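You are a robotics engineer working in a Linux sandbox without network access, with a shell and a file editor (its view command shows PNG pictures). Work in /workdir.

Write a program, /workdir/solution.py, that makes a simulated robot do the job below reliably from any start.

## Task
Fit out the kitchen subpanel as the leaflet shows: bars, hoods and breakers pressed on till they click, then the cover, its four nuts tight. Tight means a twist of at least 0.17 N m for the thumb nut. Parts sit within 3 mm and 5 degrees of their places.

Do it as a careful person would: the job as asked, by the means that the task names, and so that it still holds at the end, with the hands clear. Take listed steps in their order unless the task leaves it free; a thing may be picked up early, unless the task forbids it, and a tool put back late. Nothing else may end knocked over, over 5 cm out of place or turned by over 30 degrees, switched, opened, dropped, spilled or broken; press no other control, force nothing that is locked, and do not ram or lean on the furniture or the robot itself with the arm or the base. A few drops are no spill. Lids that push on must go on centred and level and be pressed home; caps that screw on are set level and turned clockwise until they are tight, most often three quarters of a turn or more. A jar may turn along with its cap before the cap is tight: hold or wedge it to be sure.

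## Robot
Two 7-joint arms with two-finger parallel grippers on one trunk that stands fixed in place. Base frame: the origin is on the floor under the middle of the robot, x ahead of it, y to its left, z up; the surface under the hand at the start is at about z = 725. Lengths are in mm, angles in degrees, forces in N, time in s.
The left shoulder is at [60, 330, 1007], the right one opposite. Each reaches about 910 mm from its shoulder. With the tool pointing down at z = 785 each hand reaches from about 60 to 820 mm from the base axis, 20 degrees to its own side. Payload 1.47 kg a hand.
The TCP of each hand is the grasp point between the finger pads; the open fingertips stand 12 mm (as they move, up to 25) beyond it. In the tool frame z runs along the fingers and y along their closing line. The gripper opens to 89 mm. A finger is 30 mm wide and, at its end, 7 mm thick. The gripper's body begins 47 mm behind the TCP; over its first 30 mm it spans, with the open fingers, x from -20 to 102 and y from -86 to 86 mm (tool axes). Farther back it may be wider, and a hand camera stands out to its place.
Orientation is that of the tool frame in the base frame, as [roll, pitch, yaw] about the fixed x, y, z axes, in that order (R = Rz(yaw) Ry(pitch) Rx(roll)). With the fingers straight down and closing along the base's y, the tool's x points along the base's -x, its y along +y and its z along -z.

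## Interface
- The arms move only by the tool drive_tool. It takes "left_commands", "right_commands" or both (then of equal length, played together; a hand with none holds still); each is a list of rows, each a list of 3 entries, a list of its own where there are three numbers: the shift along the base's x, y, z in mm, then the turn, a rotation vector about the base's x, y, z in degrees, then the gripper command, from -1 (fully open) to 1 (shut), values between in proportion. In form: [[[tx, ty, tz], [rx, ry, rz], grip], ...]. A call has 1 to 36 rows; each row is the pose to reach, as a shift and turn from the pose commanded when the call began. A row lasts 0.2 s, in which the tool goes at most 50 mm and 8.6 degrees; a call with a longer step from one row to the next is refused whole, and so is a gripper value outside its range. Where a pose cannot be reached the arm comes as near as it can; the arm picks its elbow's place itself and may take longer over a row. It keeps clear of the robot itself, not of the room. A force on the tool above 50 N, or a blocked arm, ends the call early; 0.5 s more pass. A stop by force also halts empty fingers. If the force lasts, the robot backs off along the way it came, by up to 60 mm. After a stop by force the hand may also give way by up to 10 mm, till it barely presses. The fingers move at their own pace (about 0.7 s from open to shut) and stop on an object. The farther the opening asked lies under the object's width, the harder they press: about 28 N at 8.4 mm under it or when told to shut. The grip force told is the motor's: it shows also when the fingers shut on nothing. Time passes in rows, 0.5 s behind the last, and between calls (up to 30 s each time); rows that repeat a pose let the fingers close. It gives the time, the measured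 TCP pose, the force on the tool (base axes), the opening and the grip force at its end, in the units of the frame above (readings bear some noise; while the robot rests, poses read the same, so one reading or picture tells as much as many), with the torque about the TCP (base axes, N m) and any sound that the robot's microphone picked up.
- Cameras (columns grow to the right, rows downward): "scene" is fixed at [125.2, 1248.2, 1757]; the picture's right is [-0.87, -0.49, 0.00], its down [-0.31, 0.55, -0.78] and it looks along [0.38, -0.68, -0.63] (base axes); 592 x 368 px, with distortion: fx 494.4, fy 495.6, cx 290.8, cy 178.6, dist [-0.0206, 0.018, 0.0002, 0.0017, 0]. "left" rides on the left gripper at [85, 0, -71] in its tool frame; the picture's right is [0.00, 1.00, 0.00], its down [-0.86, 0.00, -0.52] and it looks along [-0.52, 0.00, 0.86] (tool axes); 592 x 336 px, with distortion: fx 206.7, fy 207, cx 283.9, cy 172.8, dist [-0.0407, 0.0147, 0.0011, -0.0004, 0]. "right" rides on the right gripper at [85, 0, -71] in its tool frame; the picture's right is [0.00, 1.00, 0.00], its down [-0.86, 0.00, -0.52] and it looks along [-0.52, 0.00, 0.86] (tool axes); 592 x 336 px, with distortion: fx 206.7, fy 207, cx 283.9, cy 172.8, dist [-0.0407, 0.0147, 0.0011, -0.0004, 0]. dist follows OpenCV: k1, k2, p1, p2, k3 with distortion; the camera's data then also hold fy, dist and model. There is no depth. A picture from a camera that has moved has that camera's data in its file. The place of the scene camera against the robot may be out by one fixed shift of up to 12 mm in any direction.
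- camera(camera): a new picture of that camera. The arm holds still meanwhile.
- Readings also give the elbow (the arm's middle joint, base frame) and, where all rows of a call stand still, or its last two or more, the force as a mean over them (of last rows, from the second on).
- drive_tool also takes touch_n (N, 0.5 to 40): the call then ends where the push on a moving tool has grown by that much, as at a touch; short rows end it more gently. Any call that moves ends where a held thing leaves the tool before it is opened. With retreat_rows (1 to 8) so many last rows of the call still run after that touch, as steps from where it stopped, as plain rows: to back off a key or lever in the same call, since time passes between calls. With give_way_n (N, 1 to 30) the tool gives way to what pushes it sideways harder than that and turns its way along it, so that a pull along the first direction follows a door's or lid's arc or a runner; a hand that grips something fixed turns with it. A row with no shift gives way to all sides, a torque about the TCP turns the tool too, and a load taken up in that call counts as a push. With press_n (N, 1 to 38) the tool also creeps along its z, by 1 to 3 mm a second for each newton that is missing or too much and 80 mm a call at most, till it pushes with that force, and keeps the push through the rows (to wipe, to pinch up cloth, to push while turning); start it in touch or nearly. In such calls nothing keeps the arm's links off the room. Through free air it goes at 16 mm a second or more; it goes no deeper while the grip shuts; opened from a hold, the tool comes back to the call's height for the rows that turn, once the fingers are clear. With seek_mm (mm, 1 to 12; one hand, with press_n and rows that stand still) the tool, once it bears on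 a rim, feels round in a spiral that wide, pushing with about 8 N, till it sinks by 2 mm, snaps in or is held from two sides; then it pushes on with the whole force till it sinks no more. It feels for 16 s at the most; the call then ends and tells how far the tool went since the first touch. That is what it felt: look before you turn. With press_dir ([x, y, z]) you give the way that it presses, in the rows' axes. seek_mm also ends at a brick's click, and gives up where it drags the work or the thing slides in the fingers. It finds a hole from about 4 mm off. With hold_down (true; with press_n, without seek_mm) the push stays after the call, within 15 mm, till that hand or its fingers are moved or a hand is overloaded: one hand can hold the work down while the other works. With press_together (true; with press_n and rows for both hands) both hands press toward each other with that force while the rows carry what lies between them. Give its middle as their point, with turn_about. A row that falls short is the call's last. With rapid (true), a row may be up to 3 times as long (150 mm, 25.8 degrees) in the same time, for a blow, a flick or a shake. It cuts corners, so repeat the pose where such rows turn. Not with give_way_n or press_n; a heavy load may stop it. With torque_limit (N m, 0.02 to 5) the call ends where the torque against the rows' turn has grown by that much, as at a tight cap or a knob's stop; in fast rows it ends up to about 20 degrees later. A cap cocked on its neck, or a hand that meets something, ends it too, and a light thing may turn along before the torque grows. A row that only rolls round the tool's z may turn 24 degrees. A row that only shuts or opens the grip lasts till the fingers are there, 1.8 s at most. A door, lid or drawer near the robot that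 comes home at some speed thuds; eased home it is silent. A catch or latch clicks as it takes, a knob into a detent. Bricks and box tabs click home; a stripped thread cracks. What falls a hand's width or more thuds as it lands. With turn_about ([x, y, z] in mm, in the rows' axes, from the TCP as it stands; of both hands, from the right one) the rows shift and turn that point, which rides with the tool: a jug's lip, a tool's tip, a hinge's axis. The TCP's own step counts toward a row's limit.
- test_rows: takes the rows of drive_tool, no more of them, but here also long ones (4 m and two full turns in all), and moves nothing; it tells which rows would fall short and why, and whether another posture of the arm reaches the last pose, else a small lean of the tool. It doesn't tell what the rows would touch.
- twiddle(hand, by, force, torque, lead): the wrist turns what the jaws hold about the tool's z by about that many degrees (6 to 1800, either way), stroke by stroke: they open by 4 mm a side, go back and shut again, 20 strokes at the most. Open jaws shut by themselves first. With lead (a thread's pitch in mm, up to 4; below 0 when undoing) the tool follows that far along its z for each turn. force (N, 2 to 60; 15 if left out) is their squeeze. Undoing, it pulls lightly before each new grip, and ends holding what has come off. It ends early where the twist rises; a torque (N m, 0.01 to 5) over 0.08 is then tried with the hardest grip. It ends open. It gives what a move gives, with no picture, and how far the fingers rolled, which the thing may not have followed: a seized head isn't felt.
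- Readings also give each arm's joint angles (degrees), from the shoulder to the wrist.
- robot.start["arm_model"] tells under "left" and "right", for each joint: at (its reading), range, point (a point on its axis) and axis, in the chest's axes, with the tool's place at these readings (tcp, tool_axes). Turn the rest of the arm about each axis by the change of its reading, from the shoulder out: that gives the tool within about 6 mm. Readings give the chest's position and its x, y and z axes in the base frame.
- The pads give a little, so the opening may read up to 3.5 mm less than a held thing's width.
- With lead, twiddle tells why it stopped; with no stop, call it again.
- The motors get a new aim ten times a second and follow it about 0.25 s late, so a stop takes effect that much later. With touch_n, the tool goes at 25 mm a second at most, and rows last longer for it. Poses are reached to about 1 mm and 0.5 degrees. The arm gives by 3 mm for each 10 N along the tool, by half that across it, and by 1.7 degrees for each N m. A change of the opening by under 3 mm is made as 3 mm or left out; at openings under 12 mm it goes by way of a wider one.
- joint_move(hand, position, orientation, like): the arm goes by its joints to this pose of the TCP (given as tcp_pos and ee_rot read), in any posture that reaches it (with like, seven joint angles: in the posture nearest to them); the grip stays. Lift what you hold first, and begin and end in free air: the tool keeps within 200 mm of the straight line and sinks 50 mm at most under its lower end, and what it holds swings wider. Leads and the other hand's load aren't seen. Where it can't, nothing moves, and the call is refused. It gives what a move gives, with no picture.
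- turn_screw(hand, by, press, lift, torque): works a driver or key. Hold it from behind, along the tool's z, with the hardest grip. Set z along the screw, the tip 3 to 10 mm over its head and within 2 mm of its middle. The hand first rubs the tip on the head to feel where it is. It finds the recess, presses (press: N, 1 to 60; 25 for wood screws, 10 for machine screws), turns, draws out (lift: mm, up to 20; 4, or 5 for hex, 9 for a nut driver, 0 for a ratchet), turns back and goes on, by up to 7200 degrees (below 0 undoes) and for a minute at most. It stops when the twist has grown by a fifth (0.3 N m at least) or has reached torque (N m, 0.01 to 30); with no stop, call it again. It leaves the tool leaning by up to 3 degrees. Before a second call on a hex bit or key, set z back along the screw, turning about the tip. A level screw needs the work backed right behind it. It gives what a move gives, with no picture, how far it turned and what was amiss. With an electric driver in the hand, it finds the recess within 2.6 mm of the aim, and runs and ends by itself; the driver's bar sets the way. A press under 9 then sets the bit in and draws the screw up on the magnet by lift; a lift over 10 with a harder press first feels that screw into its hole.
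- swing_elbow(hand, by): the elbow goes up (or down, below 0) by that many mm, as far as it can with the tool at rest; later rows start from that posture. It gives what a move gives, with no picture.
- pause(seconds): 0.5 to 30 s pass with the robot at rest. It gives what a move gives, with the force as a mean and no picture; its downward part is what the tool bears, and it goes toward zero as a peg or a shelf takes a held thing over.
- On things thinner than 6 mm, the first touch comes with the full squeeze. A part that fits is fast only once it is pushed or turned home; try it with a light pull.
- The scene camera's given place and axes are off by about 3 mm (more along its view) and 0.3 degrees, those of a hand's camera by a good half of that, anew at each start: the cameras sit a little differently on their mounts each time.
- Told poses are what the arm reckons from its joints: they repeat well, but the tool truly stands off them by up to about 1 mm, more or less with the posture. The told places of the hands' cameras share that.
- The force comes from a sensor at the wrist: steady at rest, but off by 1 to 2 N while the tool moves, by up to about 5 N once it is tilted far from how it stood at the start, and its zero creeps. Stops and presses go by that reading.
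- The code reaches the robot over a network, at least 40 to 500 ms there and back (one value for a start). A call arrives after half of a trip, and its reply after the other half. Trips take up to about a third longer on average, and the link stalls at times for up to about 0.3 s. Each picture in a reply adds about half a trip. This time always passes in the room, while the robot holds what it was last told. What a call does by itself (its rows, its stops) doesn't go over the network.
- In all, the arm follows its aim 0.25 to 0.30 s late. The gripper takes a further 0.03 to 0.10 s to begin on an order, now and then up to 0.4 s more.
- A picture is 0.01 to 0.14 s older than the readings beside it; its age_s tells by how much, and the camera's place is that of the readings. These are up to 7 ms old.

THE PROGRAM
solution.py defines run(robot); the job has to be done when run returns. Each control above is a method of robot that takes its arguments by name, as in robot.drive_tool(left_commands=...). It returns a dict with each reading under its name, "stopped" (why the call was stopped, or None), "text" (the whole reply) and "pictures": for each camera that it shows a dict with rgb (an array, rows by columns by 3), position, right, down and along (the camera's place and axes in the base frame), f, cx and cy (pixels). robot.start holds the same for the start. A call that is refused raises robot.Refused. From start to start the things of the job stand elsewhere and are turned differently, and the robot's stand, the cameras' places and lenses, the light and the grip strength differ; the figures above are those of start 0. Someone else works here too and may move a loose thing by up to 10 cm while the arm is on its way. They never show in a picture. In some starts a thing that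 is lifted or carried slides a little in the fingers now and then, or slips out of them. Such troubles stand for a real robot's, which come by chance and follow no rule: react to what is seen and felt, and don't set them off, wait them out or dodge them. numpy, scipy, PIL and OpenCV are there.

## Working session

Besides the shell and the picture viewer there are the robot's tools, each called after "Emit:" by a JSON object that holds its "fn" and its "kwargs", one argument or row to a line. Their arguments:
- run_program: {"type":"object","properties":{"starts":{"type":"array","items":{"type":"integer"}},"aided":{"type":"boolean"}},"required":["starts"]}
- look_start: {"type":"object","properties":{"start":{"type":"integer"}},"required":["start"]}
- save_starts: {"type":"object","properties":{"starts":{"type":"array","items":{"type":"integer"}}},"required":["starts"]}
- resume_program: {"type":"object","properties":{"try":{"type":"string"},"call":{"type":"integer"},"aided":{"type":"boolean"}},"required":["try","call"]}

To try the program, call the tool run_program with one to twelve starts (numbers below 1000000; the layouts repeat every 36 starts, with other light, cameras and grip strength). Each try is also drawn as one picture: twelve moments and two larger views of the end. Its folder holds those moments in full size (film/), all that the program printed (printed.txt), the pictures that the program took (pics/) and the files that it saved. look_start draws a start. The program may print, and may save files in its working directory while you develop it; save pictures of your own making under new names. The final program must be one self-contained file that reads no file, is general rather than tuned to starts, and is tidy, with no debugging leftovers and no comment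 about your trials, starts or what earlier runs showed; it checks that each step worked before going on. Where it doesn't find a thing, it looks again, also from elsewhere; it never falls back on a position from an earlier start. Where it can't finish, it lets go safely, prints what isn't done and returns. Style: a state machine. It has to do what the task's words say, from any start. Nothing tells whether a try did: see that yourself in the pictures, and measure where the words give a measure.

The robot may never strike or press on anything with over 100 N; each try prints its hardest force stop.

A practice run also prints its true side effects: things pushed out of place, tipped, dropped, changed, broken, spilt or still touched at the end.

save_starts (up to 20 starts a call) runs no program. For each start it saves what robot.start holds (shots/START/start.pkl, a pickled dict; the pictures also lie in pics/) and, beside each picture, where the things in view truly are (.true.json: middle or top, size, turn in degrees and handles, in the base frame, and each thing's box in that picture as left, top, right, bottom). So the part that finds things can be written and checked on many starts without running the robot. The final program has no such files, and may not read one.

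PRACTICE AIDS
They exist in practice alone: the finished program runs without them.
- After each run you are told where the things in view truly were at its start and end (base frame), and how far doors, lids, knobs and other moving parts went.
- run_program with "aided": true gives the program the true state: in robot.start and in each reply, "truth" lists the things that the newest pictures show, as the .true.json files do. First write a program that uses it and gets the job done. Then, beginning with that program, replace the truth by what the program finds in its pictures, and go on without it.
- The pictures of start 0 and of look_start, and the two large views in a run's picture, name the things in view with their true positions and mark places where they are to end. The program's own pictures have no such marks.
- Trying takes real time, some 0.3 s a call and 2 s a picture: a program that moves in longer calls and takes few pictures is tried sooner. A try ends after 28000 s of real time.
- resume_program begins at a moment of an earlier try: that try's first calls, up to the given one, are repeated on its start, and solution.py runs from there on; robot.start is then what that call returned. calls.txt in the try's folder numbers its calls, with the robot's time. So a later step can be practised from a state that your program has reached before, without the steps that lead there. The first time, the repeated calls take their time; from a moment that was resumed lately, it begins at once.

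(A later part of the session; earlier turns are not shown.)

```bash
cd /workdir; ls -la . src dev runs | head -100; wc -l src/*.py dev/*.py
```

```text
.:
total 48
drwxr-xr-x  9 agent agent  4096 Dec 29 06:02 .
drwxr-xr-x 22 root  root   4096 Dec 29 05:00 ..
drwxr-xr-x  2 agent agent  4096 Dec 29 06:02 dev
drwxr-xr-x  2 agent agent  4096 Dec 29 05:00 pics
drwxr-xr-x 22 agent agent  4096 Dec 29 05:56 runs
drwxr-xr-x 38 agent agent  4096 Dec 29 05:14 shots
-rw-r--r--  1 agent agent 10514 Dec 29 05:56 solution.py
drwxr-xr-x  2 agent agent  4096 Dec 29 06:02 src
drwxr-xr-x  3 agent agent  4096 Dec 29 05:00 start0
drwxr-xr-x  2 agent agent  4096 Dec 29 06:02 v

dev:
total 92
drwxr-xr-x 2 agent agent 4096 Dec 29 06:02 .
drwxr-xr-x 9 agent agent 4096 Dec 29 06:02 ..
-rw-r--r-- 1 agent agent 1452 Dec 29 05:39 arm32.py
-rw-r--r-- 1 agent agent 2306 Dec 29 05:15 base.py
-rw-r--r-- 1 agent agent 2563 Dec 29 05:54 col.py
-rw-r--r-- 1 agent agent  537 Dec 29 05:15 e1.py
-rw-r--r-- 1 agent agent 1523 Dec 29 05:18 e2.py
-rw-r--r-- 1 agent agent 1123 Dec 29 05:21 e3.py
-rw-r--r-- 1 agent agent 6701 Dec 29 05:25 fitdims.py
-rw-r--r-- 1 agent agent 1630 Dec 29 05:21 geo.py
-rw-r--r-- 1 agent agent 5250 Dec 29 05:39 ik.py
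-rw-r--r-- 1 agent agent  988 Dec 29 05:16 kin.py
-rw-r--r-- 1 agent agent  688 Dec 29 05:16 sheet.py
-rw-r--r-- 1 agent agent 2789 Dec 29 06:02 tdet.py
-rw-r--r-- 1 agent agent  247 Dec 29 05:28 truth.py
-rw-r--r-- 1 agent agent 3020 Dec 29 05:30 x1.py
-rw-r--r-- 1 agent agent 2310 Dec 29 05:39 x2.py
-rw-r--r-- 1 agent agent 1332 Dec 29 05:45 x3.py
-rw-r--r-- 1 agent agent  981 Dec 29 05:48 x4.py
-rw-r--r-- 1 agent agent 2357 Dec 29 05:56 x5.py
-rw-r--r-- 1 agent agent  601 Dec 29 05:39 xc.py

runs:
total 88
drwxr-xr-x 22 agent agent 4096 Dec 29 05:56 .
drwxr-xr-x  9 agent agent 4096 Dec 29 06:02 ..
drwxr-xr-x  3 agent agent 4096 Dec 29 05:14 003_start7
drwxr-xr-x  4 agent agent 4096 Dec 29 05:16 004_start7
drwxr-xr-x  4 agent agent 4096 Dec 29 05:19 005_start32
drwxr-xr-x  4 agent agent 4096 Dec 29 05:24 006_start32
drwxr-xr-x  4 agent agent 4096 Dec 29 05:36 007_start32
drwxr-xr-x  4 agent agent 4096 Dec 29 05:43 008_start32
drwxr-xr-x  4 agent agent 4096 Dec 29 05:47 009_start32
drwxr-xr-x  4 agent agent 4096 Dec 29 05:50 010_start0
drwxr-xr-x  4 agent agent 4096 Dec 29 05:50 010_start1
drwxr-xr-x  4 agent agent 4096 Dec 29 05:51 010_start10
drwxr-xr-x  4 agent agent 4096 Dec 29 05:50 010_start11
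drwxr-xr-x  4 agent agent 4096 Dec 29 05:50 010_start2
drwxr-xr-x  4 agent agent 4096 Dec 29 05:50 010_start3
drwxr-xr-x  4 agent agent 4096 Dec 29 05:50 010_start4
drwxr-xr-x  4 agent agent 4096 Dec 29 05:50 010_start5
drwxr-xr-x  4 agent agent 4096 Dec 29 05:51 010_start6
drwxr-xr-x  4 agent agent 4096 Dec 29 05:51 010_start7
drwxr-xr-x  4 agent agent 4096 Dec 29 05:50 010_start8
drwxr-xr-x  4 agent agent 4096 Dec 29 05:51 010_start9
drwxr-xr-x  4 agent agent 4096 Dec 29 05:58 011_start32

src:
total 44
drwxr-xr-x 2 agent agent  4096 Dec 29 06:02 .
drwxr-xr-x 9 agent agent  4096 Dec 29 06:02 ..
-rw-r--r-- 1 agent agent  6209 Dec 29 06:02 p1.py
-rw-r--r-- 1 agent agent 11436 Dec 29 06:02 p2.py
-rw-r--r-- 1 agent agent 14134 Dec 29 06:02 p3.py
  159 src/p1.py
  228 src/p2.py
  247 src/p3.py
    1 dev/arm32.py
   42 dev/base.py
   39 dev/col.py
   14 dev/e1.py
   26 dev/e2.py
   17 dev/e3.py
  120 dev/fitdims.py
   31 dev/geo.py
   92 dev/ik.py
   21 dev/kin.py
   14 dev/sheet.py
   40 dev/tdet.py
    7 dev/truth.py
   41 dev/x1.py
   34 dev/x2.py
   21 dev/x3.py
   16 dev/x4.py
   35 dev/x5.py
    7 dev/xc.py
 1252 total
```

```bash
cd /workdir; cat src/p1.py src/p2.py
```

```text
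"""Fits out the kitchen subpanel as its leaflet shows.

Both hand cameras survey the bench and every thing is matched with a model of its shape. A state
machine then works through the leaflet: bars, hoods, breakers, cover, nuts. Parts that lie on their
side are righted by passing them from hand to hand, and the enclosure is pulled nearer where a seat
is out of reach. Lengths are in mm, angles in degrees, forces in N; poses are 4 x 4 matrices.
"""
import itertools
from dataclasses import dataclass
from functools import cached_property

import cv2
import numpy as np
from scipy.spatial.transform import Rotation

BENCH = 725.0
WORK_AREA = np.array([[380.0, -520.0], [960.0, 880.0]])
HANDS = ("left", "right")
X, Y, Z = np.eye(3)
inverse = np.linalg.inv
norm = np.linalg.norm


# ---------------------------------------------------------------- geometry

def frame(turn=(0, 0, 0), at=(0, 0, 0)):
    """Poses from rotation vectors and positions; both may be stacks."""
    turn, at = np.broadcast_arrays(np.asarray(turn, float), np.asarray(at, float))
    pose = np.tile(np.eye(4), turn.shape[:-1] + (1, 1))
    matrices = Rotation.from_rotvec(turn.reshape(-1, 3).copy(), degrees=True).as_matrix()
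    pose[..., :3, :3] = matrices.reshape(turn.shape + (3,))
    pose[..., :3, 3] = at
    return pose


def shift(at):
    return frame(at=at)


def spin(angle):
    return frame(np.multiply.outer(angle, Z))


def from_axes(x, z, at):
    pose = shift(at)
    pose[:3, :3] = np.stack([x, np.cross(z, x), z], 1)
    return pose


def apply(pose, points):
    return np.asarray(points, float) @ pose[:3, :3].T + pose[:3, 3]


def turn_of(pose):
    return Rotation.from_matrix(pose[..., :3, :3]).as_rotvec(degrees=True)


def heading(vector):
    return np.degrees(np.arctan2(vector[..., 1], vector[..., 0]))


def wrap(angle):
    return (angle + 180) % 360 - 180


def ramp(value, zero, one):
    return np.clip((value - zero) / (one - zero), 0, 1)


def grid(*ranges):
    return np.stack(np.meshgrid(*ranges, indexing="ij"), -1).reshape(-1, len(ranges)).astype(float)


def steps(reach, step):
    return np.arange(-(reach // step), reach // step + 1) * step


class Boxes:
    """A set of oriented boxes, for collisions and lines of sight."""

    CORNERS = grid((-1, 1), (-1, 1), (-1, 1))

    def __init__(self, poses=(), halves=()):
        self.poses = np.reshape(poses, (-1, 4, 4))
        self.halves = np.reshape(halves, (-1, 3))

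    @classmethod
    def spanning(cls, spans):
        spans = np.array(spans, float)
        return cls(shift(spans.mean(2)), np.ptp(spans, axis=2) / 2)

    def __add__(self, other):
        return Boxes(np.concatenate([self.poses, other.poses]), np.concatenate([self.halves, other.halves]))

    def at(self, pose):
        return Boxes(pose @ self.poses, self.halves)

    def grown(self, margin):
        return Boxes(self.poses, np.maximum(self.halves + margin, 0))

    def corners(self):
        offsets = (self.CORNERS * self.halves[:, None]) @ self.poses[:, :3, :3].swapaxes(1, 2)
        return offsets + self.poses[:, None, :3, 3]

    def lowest(self, poses):
        """Height of the lowest corner for each of the poses."""
        return (poses[..., 2, :3] @ self.corners().reshape(-1, 3).T).min(-1) + poses[..., 2, 3]

    def hide(self, eye, points):
        """Which of the points lie behind a box, seen from the eye."""
        local = inverse(self.poses).astype(np.float32)
        start = local[:, :3, :3] @ points.T.astype(np.float32) + local[:, :3, 3:]
        ray = (local[:, :3, :3] @ eye + local[:, :3, 3]).astype(np.float32)[..., None] - start
        ray[ray == 0] = 1e-6
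        half = self.halves.astype(np.float32)[..., None]
        first, second = (-half - start) / ray, (half - start) / ray
        enter, leave = np.minimum(first, second).max(1), np.maximum(first, second).min(1)
        return ((leave > enter) & (leave > 0) & (enter < 1)).any(0)

    def gap(self, poses, other, enough=25.0):
        """Distance to the other boxes for each of the poses, by separating axes; negative in a collision."""
        poses = np.reshape(poses, (-1, 4, 4))
        result = np.full(len(poses), enough)
        into = inverse(other.poses)
        for box, half in zip(self.poses, self.halves):
            placed = poses @ box
            centres = np.einsum("bij,nj->nbi", into[:, :3], placed[:, :, 3])
            n, b = np.nonzero((np.abs(centres) - other.halves).max(2) < norm(half) + enough)
            axes = (into[b, :3, :3] @ placed[n, :3, :3]).swapaxes(1, 2)
            fixed = np.broadcast_to(np.eye(3), axes.shape)
            lines = np.concatenate([axes, fixed, np.cross(axes[:, :, None], fixed[:, None]).reshape(-1, 9, 3)], 1)
            apart = (np.abs(lines @ centres[n, b, :, None]) - np.abs(lines) @ other.halves[b, :, None])[..., 0]
            apart -= np.abs(lines @ axes.swapaxes(1, 2)) @ half
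            length = norm(lines, axis=2)
            np.minimum.at(result, n, np.where(length > 0.05, apart / (length + 1e-9), -np.inf).max(1))
        return result


def fingertip(opening):
    """How far the fingertips stand beyond the TCP."""
    return np.sqrt(55 ** 2 - (opening / 2 - 9) ** 2) - 30


def gripper(opening, wide=None):
    """The hand's boxes in the tool frame; with `wide`, all that it sweeps as it opens that far."""
    wide = opening if wide is None else wide
    inner, outer, tip, back = opening / 2, wide / 2, fingertip(opening), fingertip(wide)
    spans = [((-26, 26), (-50, 50), (-85, -47)), ((-38, 38), (-51, 51), (-150, -85)),
             ((-57, -38), (-22, 22), (-133, -84)), ((70, 106), (-16, 16), (-97, -59)),
             ((30, 80), (-8, 8), (-128, -82)), ((-50, 50), (-50, 50), (-200, -150)),
             ((-100, 100), (-100, 100), (-300, -205))]
    for side in (1, -1):
        spans += [((-15, 15), (side * inner, side * (outer + 7.5)), (back - 40, tip)),
                  ((-12, 12), (side * (inner + 7), side * (outer + 13)), (back - 40, tip - 11)),
                  ((-18, 18), (side * (inner + 2), side * (outer + 22)), (-50, tip - 37)),
                  ((-12, 12), (side * (inner + 2), side * min(outer + 43, 87)), (-85, tip - 54))]
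    return Boxes.spanning(spans)


# ---------------------------------------------------------------- the things of the job

COLOURS = ("black", "grey", "dull", "green", "yellow", "brass", "blue", "red", "wood")
UPRIGHT, UPSIDE_DOWN = (0, 0, 0), (180, 0, 0)
X_DOWN, X_UP, Y_UP, Y_DOWN = (0, 90, 0), (0, -90, 0), (90, 0, 0), (-90, 0, 0)


@dataclass
class Solid:
    """A box or an upright cylinder. `edges` tells which of its edges show well: all, upper, top or none."""
    x: tuple
    y: tuple
    z: tuple
    colour: str = None
    edges: str = "all"
    weight: float = 1.0
    round: bool = False

    @property
    def span(self):
        return np.sort(np.array([self.x, self.y, self.z], float))

    @property
    def flat(self):
        return np.ptp(self.z) < 0.5

    def holds(self, points):
        low, high = self.span.T
        inside = ((points > low) & (points < high)).all(1)
        if self.round:
            inside &= norm(points[:, :2] - (low + high)[:2] / 2, axis=1) < (high - low)[0] / 2
        return inside


def about(middle, half):
    return middle - half, middle + half


def peg(x, y, radius, z, colour=None, edges="top", weight=1.0):
    return Solid(about(x, radius), about(y, radius), z, colour, edges, weight, True)


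def cells(low, high, step):
    count = max(1, round((high - low) / step))
    return low + (np.arange(count) + 0.5) * (high - low) / count


class Shape:
    """A model of solids with its origin in the middle of its foot.

    rests: the turns in which it can lie; symmetry: how often it repeats round its z; colour: its main
    colour; pinches: pairs of faces to hold it by, as (axis, span, points to aim the fingertips at).
    """

    DIRECTIONS = np.stack([np.cos(2.39996 * np.arange(120)), np.sin(2.39996 * np.arange(120)), np.zeros(120)], 1)
    DIRECTIONS[:, 2] = np.tan(np.arcsin(cells(-1, 1, 2 / 120)))
    DIRECTIONS /= norm(DIRECTIONS, axis=1)[:, None]

    def __init__(self, name, colour, solids, step, rests=(UPRIGHT,), symmetry=1, pinches=()):
        self.name, self.colour, self.solids, self.step = name, colour, solids, step
        self.symmetry, self.pinches = symmetry, pinches
        bodies = [solid for solid in solids if not solid.flat]
        self.boxes = Boxes.spanning([solid.span for solid in bodies])
        slimming = [np.ptp(solid.x) * 0.11 * solid.round * (X + Y) + 0.15 for solid in bodies]
        self.cores = self.boxes.grown(-np.array(slimming))
        spans = np.array([solid.span for solid in solids if solid.colour])
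        self.bounds = Boxes.spanning([np.stack([spans[..., 0].min(0), spans[..., 1].max(0)], 1)])
        self.middle = self.bounds.poses[0, :3, 3]
        self.radius = norm(self.bounds.halves)
        self.rests = frame(rests) @ shift(-self.middle)
        self.rests[:, 2, 3] += BENCH - self.bounds.lowest(self.rests)
        self.turns = spin(np.arange(symmetry) * 360 / symmetry)

    def holds(self, points):
        return np.any([solid.holds(points) for solid in self.solids], 0)

    @cached_property
    def skin(self):
        """Samples of the surface: points, normals, colours, and their area as seen from each direction."""
        rows = []
        for solid in filter(lambda solid: solid.colour, self.solids):
            span = solid.span
            size = np.ptp(span, axis=1)
            step = min(self.step, np.sort(size)[1] / 2) if solid.weight > 1 else self.step
            tail = solid.weight, COLOURS.index(solid.colour)
            for axis, side in itertools.product(range(3), (0, 1)):
                if (solid.flat and (axis, side) != (2, 1)) or (solid.round and axis < 2):
                    continue
                points = grid(*[span[k, side:side + 1] if k == axis else cells(*span[k], step) for k in range(3)])
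                normal, area = np.eye(3)[axis] * (2 * side - 1), size.prod() / size[axis] / len(points)
                rows += [(*point, *normal, area, *tail) for point in points[solid.holds(points - 0.01 * normal)]]
            if solid.round and not solid.flat:
                wall = grid(cells(0, 2 * np.pi, 2 * step / size[0]), cells(*span[2], step))
                for angle, z in wall:
                    normal = np.array([np.cos(angle), np.sin(angle), 0])
                    point = span.mean(1) * (X + Y) + normal * size[0] / 2 + z * Z
                    rows.append((*point, *normal, np.pi * size[0] * size[2] / len(wall), *tail))
        rows = np.array(rows, np.float32)
        rows = rows[~self.holds(rows[:, :3] + 0.05 * rows[:, 3:6])]
        points, normals = rows[:, :3], rows[:, 3:6]
        visible = np.array([~self.cores.hide(1e4 * direction, points) | (normals @ direction < 0.15)
                            for direction in self.DIRECTIONS])
        return points, normals, rows[:, 8], visible * rows[:, 6] * rows[:, 7]

    @cached_property
    def edges(self):
        """Samples of the edges: points and directions."""
        points, directions, step = [], [], self.step / 2
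        for solid in filter(lambda solid: solid.edges != "none", self.solids):
            span = solid.span
            if solid.round:
                radius = np.ptp(solid.x) / 2
                angle = cells(0, 2 * np.pi, min(0.5, step / radius))
                out = np.stack([np.cos(angle), np.sin(angle), 0 * angle], 1)
                for z in span[2] if solid.edges == "all" else span[2, 1:]:
                    points.append(span.mean(1) * (X + Y) + radius * out + z * Z)
                    directions.append(np.cross(Z, out))
                continue
            for axis, ends in itertools.product(range(3), itertools.product((0, 1), (0, 1))):
                across = [k for k in range(3) if k != axis]
                top = axis < 2 and ends[1]
                wanted = top or solid.edges == "all" or (solid.edges == "upper" and axis == 2)
                if not wanted or (solid.flat and not top) or np.ptp(span[axis]) < 4:
                    continue
                line = np.tile(cells(span[axis, 0] + 0.7, span[axis, 1] - 0.7, step)[:, None], 3)
                line[:, across] = span[across, ends]
                probes = Boxes.CORNERS[::2, :2] @ np.eye(3)[across] * 0.3
                line = line[solid.flat | (sum(self.holds(line + probe) for probe in probes) % 2 == 1)]
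                points.append(line)
                directions.append(np.tile(np.eye(3)[axis], (len(line), 1)))
        return np.concatenate(points), np.concatenate(directions)


def breaker(name, colour, width, controls):
    side = about(0, width / 2)
    solids = [Solid(side, (-38, 38), (0, 46), colour), Solid(side, (-22, 22), (46, 58), colour), *controls]
    pinches = [(1, (-38, 38), [(0, 0, 22)]), (0, side, [(0, 0, 30)]), (2, (0, 46), [(0, -31, 0), (0, 31, 0)])]
    return Shape(name, colour, solids, 6, (UPRIGHT, X_UP, X_DOWN, Y_UP, Y_DOWN), 1, pinches)


def bar(name, colour, length):
    half = length / 2
    solids = [Solid((-half, half), (-9, 9), (0, 14), colour), Solid((4 - half, half - 4), (-5, 5), (14, 21), "dull"),
              Solid((6 - half, half - 6), (-4, 4), (21, 22), None, "none")]
    along = [(x, 0, 7) for x in (0, 12 - half, half - 12)]
    pinches = [(1, (-9, 9), along), (2, (0, 22), along)] + [(0, (-half, half), along[:1])] * (length < 80)
    return Shape(name, colour, solids, 4, (UPRIGHT, Y_UP, UPSIDE_DOWN), 2, pinches)


def enclosure():
    solids = [Solid((-157.3, 157.3), (-102.3, 102.3), (0, 3), "dull", "none"),
              Solid((-130, 128), (-80, 10), (3, 15.5), "black", "none"),
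              Solid((-100, 125), (-23, -3), (15.5, 17), "red", "none", 3)]
    for side in (1, -1):
        solids += [Solid((-160, 160), (side * 102.3, side * 105), (0, 65), "dull", "upper"),
                   Solid((side * 157.3, side * 160), (-102.3, 102.3), (0, 65), "dull", "upper")]
    for x, y in STUDS:
        a, b = np.sign([x, y])
        solids += [Solid((a * 130, a * 157.3), (b * 74.5, b * 102.3), (62, 65), "grey", "top"), peg(x, y, 3, (65, 77.5))]
    for x, y in LUGS:
        solids += [Solid(about(x, 11), about(y, 11), (3, 35.5), "black", "none"),
                   Solid(about(x, 8), about(y, 8), (35.5, 50.5), "grey", "top")]
    for x, half, pins in POSTS:
        solids += [Solid(about(x, half), about(53, 9), (3, 34), "black", "top"),
                   peg(x - pins, 53, 3, (34, 43)), peg(x + pins, 53, 3, (34, 43))]
    solids += [Solid((-77.9, 125.3), about(y, 2.4), (3, 26), "dull", "top") for y in (7.7, -77.7)]
    solids += [Solid(about(slot(k), 0.8), about(-12.5, 8), (17, 31), "red", "top") for k in range(1, 9)]
    return Shape("enclosure", "black", solids, 12)


def cover():
    solids = [Solid((-160, 160), y, (0, 2), "grey", "top") for y in ((-105, -58.5), (-11.4, 105))]
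    solids += [Solid(x, (-58.5, -11.4), (0, 2), "grey", "top") for x in ((-160, -79.6), (126.8, 160))]
    solids += [Solid((-35, 35), (7.5, 21.5), (2, 28), "black", "none", 2), Solid((-75, 75), (60, 80), (2, 2.2))]
    solids += [peg(x, y, 3.6, (2, 2.1)) for x, y in STUDS]
    pinches = [(1, (7.5, 21.5), [(0, 0, 12)]), (0, (-35, 35), [(0, 14.5, 12)])]
    return Shape("cover", "grey", solids, 12, pinches=pinches)


def slot(number):
    return -65.0 + 25.4 * (number - 1)


STUDS = [(-143, -88), (143, 88), (143, -88), (-143, 88)]
LUGS = [(-116, -11), (-116, -59)]
POSTS = [(-55, 50, 35), (65, 36, 22)]
LABEL = Solid((-9, 9), (-20, -11), (58, 58.2), "grey", "top", 2)
ENCLOSURE, COVER = enclosure(), cover()
LEAFLET = Shape("leaflet", "grey", [Solid((-220, 220), (0, 3), (0, 298), "grey"),
                                    Solid((-220, 220), (3, 150), (0, 298), None, "none")], 16, [(-28, 0, 0)])
NEUTRAL_BAR, GROUND_BAR = bar("neutral bar", "grey", 100), bar("ground bar", "green", 72)
SINGLE = breaker("single breaker", "black", 24.7, [Solid((-6, 6), (-9, -1), (58, 67), "blue", "all", 4), LABEL])
DOUBLE = breaker("double breaker", "black", 50.1, [Solid((-19, 19), (-9, -1), (58, 67), "red", "all", 4), LABEL])
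GROUND_FAULT = breaker("ground fault breaker", "grey", 24.7, [
    Solid((-6, 6), (-9, -1), (58, 67), "black", "all", 4), Solid((-6.5, 6.5), (8, 17), (58, 60.5), "yellow", "top", 4)])
HOOD = Shape("hood", "yellow", [Solid((-11.5, 11.5), (-11.5, 11.5), (0, 19), "yellow")], 4, (UPRIGHT, Y_UP), 4,
             [(0, (-11.5, 11.5), [(0, 0, 9.5)]), (1, (-11.5, 11.5), [(0, 0, 9.5)]), (2, (0, 19), [(0, 0, 9.5)])])
NUT = Shape("nut", "brass", [peg(0, 0, 12, (6, 16), "brass", "all"), peg(0, 0, 7, (0, 6), "brass", "none"),
                             peg(0, 0, 3.2, (16, 16.1))], 3, (UPRIGHT, Y_UP), 24, [(0, (-12, 12), [(0, 0, 11)])])

# The leaflet's steps: each part with the place of its foot in the enclosure.
STEPS = [
    [(NEUTRAL_BAR, (POSTS[0][0], 53, 34)), (GROUND_BAR, (POSTS[1][0], 53, 34))],
    [(HOOD, (x, y, 35.5)) for x, y in LUGS],
    [(DOUBLE, (slot(1.5), -35, 16))],
    [(GROUND_FAULT, (slot(k), -35, 16)) for k in (3, 6)],
    [(SINGLE, (slot(k), -35, 16)) for k in (4, 5, 7, 8)],
    [(COVER, (0, 0, 65))],
    [(NUT, (x, y, 67)) for x, y in STUDS],
]


@dataclass(eq=False)
class Thing:
    """A thing of the job: its pose while that is known, and its seat once it is fitted."""
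    shape: Shape
    pose: np.ndarray = None
    seat: np.ndarray = None

    @property
    def middle(self):
        return apply(self.pose, self.shape.middle)


def boxes_of(things, kind="boxes"):
    return sum((getattr(thing.shape, kind).at(thing.pose) for thing in things if thing.pose is not None), Boxes())
```

```bash
cd /workdir; cat src/p3.py; cat dev/tdet.py
```

```text
# ---------------------------------------------------------------- seeing

def sample(image, pixels):
    pixels = np.ascontiguousarray(pixels, np.float32)
    return cv2.remap(image, pixels, None, cv2.INTER_LINEAR)


class View:
    """One picture, freed of distortion. `wood` is the bench's warmth of colour in this camera, if known."""

    def __init__(self, picture, offset, hands, wood=None):
        lens = np.array([[picture["f"], 0, picture["cx"]], [0, picture["fy"], picture["cy"]], [0, 0, 1]])
        axes = Rotation.from_matrix(np.array([picture["right"], picture["down"], picture["along"]]).T).as_matrix()
        self.size = picture["rgb"].shape[1::-1]
        maps = cv2.initUndistortRectifyMap(lens, np.array(picture["dist"]), None, lens, self.size, cv2.CV_32FC1)
        rgb = cv2.remap(picture["rgb"].astype(np.float32), *maps, cv2.INTER_CUBIC, borderMode=cv2.BORDER_REPLICATE)
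        self.rgb = cv2.GaussianBlur(np.maximum(rgb, 0), (0, 0), 0.7)
        self.eye = np.array(picture["position"]) + offset
        self.matrix = lens @ np.c_[axes.T, -axes.T @ self.eye]
        self.hands, self.wood = hands, wood

    def project(self, points):
        """Pixels of the points; those behind the camera land outside the picture."""
        homogeneous = points @ self.matrix[:, :3].T + self.matrix[:, 3]
        depth = homogeneous[..., 2:]
        return np.where(depth > 5, homogeneous[..., :2] / np.maximum(depth, 5), -1e3)

    def shows(self, points, border=6):
        pixels = self.project(points)
        return ((pixels > border) & (pixels < np.subtract(self.size, border))).all(-1)

    def free_of(self, boxes):
        """A mask of the pixels that neither these boxes nor the hands cover."""
        mask = np.ones(self.size[::-1], np.float32)
        for corners in (boxes.grown(1) + self.hands).corners():
            points = np.linspace(corners[:, None], corners[None], 5).reshape(-1, 3)
            points = points[points @ self.matrix[2, :3] + self.matrix[2, 3] > 20]
            if len(points) > 2:
                cv2.fillConvexPoly(mask, cv2.convexHull(self.project(points).round().astype(np.int32)), 0)
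        return mask

    @cached_property
    def bench(self):
        """The colour of the bench, which sets the white balance and the exposure."""
        points = grid(np.arange(430, 950, 6), np.arange(-380, 720, 6), [BENCH])
        rgb = sample(self.rgb, self.project(points[self.shows(points)])[None, :30000])[0] + 5
        warmth = np.log(rgb[:, 0] / rgb[:, 2])
        wood = np.percentile(warmth, 80) if self.wood is None else self.wood
        return np.median(rgb[np.argsort(np.abs(warmth - wood))[:max(50, (np.abs(warmth - wood) < 0.12).sum())]], 0) - 5

    @cached_property
    def colours(self):
        """For each of COLOURS, how well each pixel fits it, from -1 to 1."""
        red, light, blue = np.log(self.rgb / self.bench + 0.04).transpose(2, 0, 1)
        red, blue = red - light, blue - light
        cool, tinted = blue - red, ramp(red, -0.3, -0.45)
        dull = ramp(cool, 0.12, 0.32) * (1 - tinted)
        gold = ramp(blue, -0.12, -0.28) * ramp(red, -0.22, -0.1) * ramp(red, 0.45, 0.3)
        vivid = ramp(blue - 0.3 * light, -0.45, -0.7)
        fits = dict(black=ramp(light, -0.3, -0.55) * ramp(cool, 0.0, 0.2) * (1 - tinted),
                    grey=dull * ramp(light, -0.8, -0.45), dull=dull,
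                    green=ramp(red, -0.22, -0.4) * ramp(blue, 0.35, 0.2) * ramp(blue, -0.55, -0.4),
                    yellow=gold * (0.55 + 0.45 * vivid), brass=gold * (1 - 0.45 * vivid),
                    blue=ramp(cool, 0.55, 0.8) * ramp(blue, 0.3, 0.45), red=ramp(red, 0.1, 0.35) * ramp(light, -0.1, -0.35),
                    wood=ramp(np.abs(cool + 0.02), 0.25, 0.15))
        return 2 * np.stack([fits[colour] for colour in COLOURS]).astype(np.float32) - 1

    @cached_property
    def slopes(self):
        """The structure tensor of the picture, on a scale that evens out dark and light."""
        image = 14 * np.sqrt(self.rgb + 12)
        dx, dy = (cv2.Sobel(image, cv2.CV_32F, *order) / 8 for order in ((1, 0), (0, 1)))
        return np.stack([(dx * dx).sum(2), 2 * (dx * dy).sum(2), (dy * dy).sum(2)], -1)

    def contrast(self, pixels, normals):
        """Strength of the picture's edges across the normals, at pixels[..., n, :]."""
        tensor = sample(self.slopes, pixels)
        x, y = normals.T.astype(np.float32)
        return np.sqrt(np.maximum(tensor[..., 0] * x * x + tensor[..., 1] * x * y + tensor[..., 2] * y * y, 0))


def varied(pose, pivot, axes, moves):
    """The pose after each of the moves: a shift along the axes and a turn about them through the pivot."""
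    return frame(moves[..., 3:] @ axes.T, pivot + moves[..., :3] @ axes.T) @ shift(-pivot) @ pose


def level_moves(reach, step, angles):
    return grid(steps(reach, step), steps(reach, step), [0], [0], [0], angles)


class Matcher:
    """Finds poses in which a shape covers pixels of its own colours, leaving out what other things cover."""

    def __init__(self, views, others):
        self.views, self.others, self.maps = views, others, {}

    def evidence(self, view):
        if view not in self.maps:
            free = view.free_of(self.others)
            free[[0, -1]] = free[:, [0, -1]] = 0
            self.maps[view] = np.stack(np.broadcast_arrays(view.colours * free, free), -1)
        return self.maps[view]

    def best_views(self, point, most=4):
        views = [view for view in self.views if view.shows(point, -20) and not view.hands.hide(view.eye, point[None])[0]]
        return sorted(views, key=lambda view: norm(view.eye - point))[:most] or self.views[-1:]

    def score(self, shape, poses, views):
        """For each pose: the area that fits less the area that doesn't, the area seen, and the whole area."""
        points, normals, colours, areas = shape.skin
        total = np.zeros((3, len(poses)))
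        points4 = np.c_[points, np.ones(len(points), np.float32)].T
        for view in views:
            width, height = view.size
            eyes = np.einsum("nji,nj->ni", poses[:, :3, :3], view.eye - poses[:, :3, 3]).astype(np.float32)
            facing = np.maximum(eyes @ normals.T - (normals * points).sum(1), 0)
            facing /= np.sqrt((eyes ** 2).sum(1)[:, None] - 2 * eyes @ points.T + (points ** 2).sum(1))
            weights = facing * areas[((eyes - shape.middle) @ Shape.DIRECTIONS.T).argmax(1)]
            u, v, depth = ((view.matrix @ poses).astype(np.float32) @ points4).swapaxes(0, 1)
            depth = np.maximum(depth, 5)
            found = cv2.remap(self.evidence(view).reshape(-1, width, 2), np.clip(u / depth, 0, width),
                              np.clip(v / depth, 0, height - 1) + colours * height, cv2.INTER_LINEAR)
            total += (weights * found[..., 0]).sum(1), (weights * found[..., 1]).sum(1), weights.sum(1)
        return total / len(views)

    def climb(self, shape, pose, views, step):
        for _ in range(12):
            moves = level_moves(step, step, steps(1, 1) * np.degrees(step / max(shape.radius, 25)))
            poses = varied(pose, apply(pose, shape.middle), np.eye(3), moves)
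            best = self.score(shape, poses, views)[0].argmax()
            pose, step = poses[best], step if moves[best].any() else step / 2
            if step < 0.7:
                break
        return pose

    def search(self, shape, spot):
        """The best pose near a spot for each way of lying, best first, as (pose, gain, share that fits)."""
        views = self.best_views(np.append(spot[:2], BENCH + 15))
        step, found = max(shape.radius / 9, 3), []
        for number, rest in enumerate(shape.rests):
            angles = np.arange(0, 360 / (1 if number else shape.symmetry), 15)
            poses = frame(np.multiply.outer(angles, Z), np.append(spot[:2], 0)) @ rest
            poses = (shift(level_moves(step, step, [0])[:, None, :3]) @ poses).reshape(-1, 4, 4)
            gains = self.score(shape, poses, views)[0]
            first = poses[gains.argmax()]
            unlike = norm(turn_of(poses @ inverse(first)), axis=1) > 100
            for pose in [first] + ([poses[unlike][gains[unlike].argmax()]] if unlike.any() else []):
                pose = self.climb(shape, pose, views, step)
                gain, seen, whole = self.score(shape, pose[None], views)[:, 0]
                found.append((pose, gain, gain / max(seen, 0.4 * whole)))
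        return sorted(found, key=lambda entry: -entry[1])

    def spots(self, shape, count):
        """Places on the bench where the shape's main colour gathers."""
        cell = 3.0
        xs, ys = (np.arange(low, high, cell) for low, high in WORK_AREA.T)
        points = grid(xs, ys, [BENCH + min(2 * shape.bounds.halves.min(), 25)]).reshape(len(xs), len(ys), 3)
        total = 0
        for view in self.views:
            steepness = ramp(norm(points - view.eye, axis=2) / (view.eye[2] - BENCH), 2.4, 1.2)
            total += sample(self.evidence(view)[COLOURS.index(shape.colour)], view.project(points)) * steepness[..., None]
        fits = cv2.GaussianBlur(total[..., 0] / (total[..., 1] + 0.2), (0, 0), np.median(shape.bounds.halves) / 2 / cell)
        spots = []
        while len(spots) < count and fits.max() > -0.4:
            spots.append(points.reshape(-1, 3)[fits.argmax()])
            fits[norm(points - spots[-1], axis=2) < max(shape.radius * 0.8, 20)] = -1
        return spots


def align(model, pose, views, blockers, spread, axes=np.eye(3), tries=None):
    """Lays a model's edges on those in the views; gives the pose and the share of edges that were met.

    spread: how far the pose may be off, along and about the axes; tries: moves to compare first.
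    """
    pivot, move, start, share = apply(pose, model.middle), np.zeros(6), pose, 0.0

    def visible(pose):
        points, directions = model.edges
        points, directions = apply(pose, points), directions @ pose[:3, :3].T
        for view in views:
            along = view.project(points + directions) - view.project(points)
            index = np.flatnonzero(view.shows(points) & (norm(along, axis=1) > 0.25))
            index = index[~(blockers + view.hands + model.cores.at(pose)).hide(view.eye, points[index])]
            if len(index):
                yield view, index, along[index, ::-1] * (1, -1) / norm(along[index], axis=1)[:, None]

    if tries is not None:
        poses, merit = varied(pose, pivot, axes, tries), np.zeros(len(tries))
        for view, index, normals in visible(pose):
            points = model.edges[0][index] @ poses[:, :3, :3].swapaxes(1, 2) + poses[:, None, :3, 3]
            contrast = view.contrast(view.project(points), normals)
            merit += (contrast / (contrast + 5)).sum(1)
        move = tries[merit.argmax()].copy()
        start = poses[merit.argmax()]
    for reach in (3, 2, 1.5, 1.5):
        rows, offsets = [], np.arange(-reach - 0.5, reach + 0.6, 0.5)
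        for view, index, normals in visible(start):
            points = apply(start, model.edges[0][index])
            pixels = view.project(points)
            along = normals[:, ::-1] * (1, -1)
            profile = sum(view.contrast(pixels + k * along + offsets[:, None, None] * normals, normals) for k in (-1, 0, 1)) / 3
            before, middle, after = profile[:-2], profile[1:-1], profile[2:]
            merit = ((middle >= before) & (middle > after)) * np.sqrt(middle) * np.exp(-(offsets[1:-1, None] / reach) ** 2)
            peak = merit.argmax(0), np.arange(len(index))
            bend = np.minimum(before[peak] - 2 * middle[peak] + after[peak], -1e-6)
            error = offsets[1:-1][peak[0]] + np.clip((before[peak] - after[peak]) / bend, -1, 1) / 4
            pull = np.stack([((view.project(points + axis / 10) - pixels) * normals).sum(1) * 10 for axis in np.eye(3)], 1)
            jacobian = np.c_[pull @ axes, np.radians(np.cross(points - apply(start, model.middle), pull) @ axes)]
            rows.append(np.c_[jacobian, error, ramp(middle[peak], 1.5, 8) * (merit[peak] > 0)])
        if not rows:
            return pose, 0.0
        rows, change, prior = np.concatenate(rows), np.zeros(6), 1 / np.square(spread)
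        jacobian, error, trust = rows[:, :6], rows[:, 6], rows[:, 7]
        for _ in range(4):
            weights = trust / (1 + ((jacobian @ change - error) / (reach / 4)) ** 2) / 1.5
            change = np.linalg.solve(jacobian.T @ (jacobian * weights[:, None]) + np.diag(prior),
                                     jacobian.T @ (weights * error) - prior * move)
        move = move + change
        start = varied(pose, pivot, axes, move)
        share = np.mean((np.abs(jacobian @ change - error) < 0.7) * ramp(trust, 0, 0.3))
    return start, share


def detect(missing, known, views):
    """Gives a pose to those of the missing things that the views show beside the known ones."""
    for large in (True, False):
        for _ in range(5):
            wanted = [thing for thing in missing if thing.pose is None and (thing.shape.radius > 100) == large]
            matcher, candidates = Matcher(views, boxes_of(known + missing)), []
            for shape in dict.fromkeys(thing.shape for thing in wanted):
                alike = sum(thing.shape.colour == shape.colour for thing in wanted)
                candidates += [(shape, *matcher.search(shape, spot)[0]) for spot in matcher.spots(shape, alike + 2)]
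            taken, waiting = [], set()
            for shape, pose, gain, share in sorted(candidates, key=lambda entry: -entry[2] * entry[3]):
                open_ones = [thing for thing in wanted if thing.shape is shape and thing.pose is None]
                if share < 0.35 or gain <= 0 or not open_ones or shape in waiting:
                    continue
                gap = shape.boxes.gap(pose, boxes_of(taken))[0]
                if gap > 8 and shape.boxes.gap(pose, boxes_of(known + missing))[0] > -8:
                    open_ones[0].pose = pose
                    taken.append(open_ones[0])
                elif gap > -12:
                    waiting.add(shape)
            if not taken:
                break


import sys,pickle,time,json
exec(open('/workdir/src/p1.py').read()+open('/workdir/src/p2.py').read()+open('/workdir/src/p3.py').read())
np.set_printoptions(precision=1,suppress=True,linewidth=170)
def toolpose(r,h):
    T=shift(r[h+'_tcp_pos']); T[:3,:3]=Rotation.from_euler('xyz',r[h+'_ee_rot'],degrees=True).as_matrix(); return T
def mkview(p,wood=None,off=np.zeros(3)):
    r=p['read']; H=sum((gripper(r[h+'_opening']).at(toolpose(r,h)) for h in HANDS),Boxes())
    own=toolpose(r,p['cam']); eye=np.array(p['position'])
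    keep=(np.abs((inverse(H.poses)@np.append(eye,1))[:,:3])-H.halves).max(1)>12
    return View(p,own[:3,:3]@off,Boxes(H.poses[keep],H.halves[keep]),wood)
def draw(view,things,Zm=2):
    im=cv2.resize((255*(np.clip(view.rgb,0,255)[...,::-1]/255)**.7).astype(np.uint8),None,fx=Zm,fy=Zm,interpolation=cv2.INTER_CUBIC)
    B=boxes_of(things,'cores')+view.hands
    for t in things:
        if t.pose is None: continue
        P=apply(t.pose,t.shape.edges[0]); P=P[view.shows(P)]
        if not len(P): continue
        P=P[~B.hide(view.eye,P)]
        for q in view.project(P): cv2.circle(im,tuple(np.round((q*Zm+(Zm-1)/2)*16).astype(int)),10,(0,255,0),-1,cv2.LINE_AA,4)
    return im
NAMES={'subpanel enclosure':ENCLOSURE,'panel cover':COVER,'neutral bar':NEUTRAL_BAR,'ground bar':GROUND_BAR,'lug hood':HOOD,'double breaker':DOUBLE,'ground fault breaker':GROUND_FAULT,'single breaker':SINGLE,'thumb nut':NUT}
if __name__=='__main__':
  for s in map(int,sys.argv[1:]):
    S=pickle.load(open(f'/workdir/runs/010_start{s}/shots.pkl','rb'))[:10]
    t0=time.time(); V=[mkview(p) for p in S]
    things=[Thing(ENCLOSURE),Thing(LEAFLET)]+[Thing(sh) for st in STEPS for sh,_ in st]
    detect(things,[],V); t1=time.time()
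    th=list({(t['name'],tuple(t['centre'])):t for p in S for t in p['truth']}.values()); out=[]
    for t in things:
        if t.pose is None: out.append('MISSING '+t.shape.name); continue
        m=Matcher(V,boxes_of([o for o in things if o is not t])); vs=m.best_views(t.middle)
        g,seen,whole=m.score(t.shape,t.pose[None],vs)[:,0]
        t.pose,sh=align(t.shape,t.pose,vs,boxes_of([o for o in things if o is not t],'cores'),[5,5,1,.5,.5,5])
        c=[x for x in th if NAMES.get(x['name']) is t.shape]
        if not c: out.append(f'{t.shape.name} {t.middle} {g/seen:.2f} {sh:.2f}'); continue
        x=min(c,key=lambda x:norm(x['centre']-t.middle)); e=t.middle-x['centre']
        out.append(f"{t.shape.name[:8]} {norm(e):.0f}{'!!!' if norm(e)>5 else ''}/{g/seen:.2f}/{sh:.2f}")
    print(s,f'{t1-t0:.1f}s',' | '.join(out))
    pickle.dump([(t.shape.name,t.pose) for t in things],open(f'/tmp/det{s}.pkl','wb'))
    cv2.imwrite(f'/workdir/v/det{s}.png',np.vstack([np.hstack([draw(V[k],things)[:,:] for k in row]) for row in ((6,2),(8,3))]))
```

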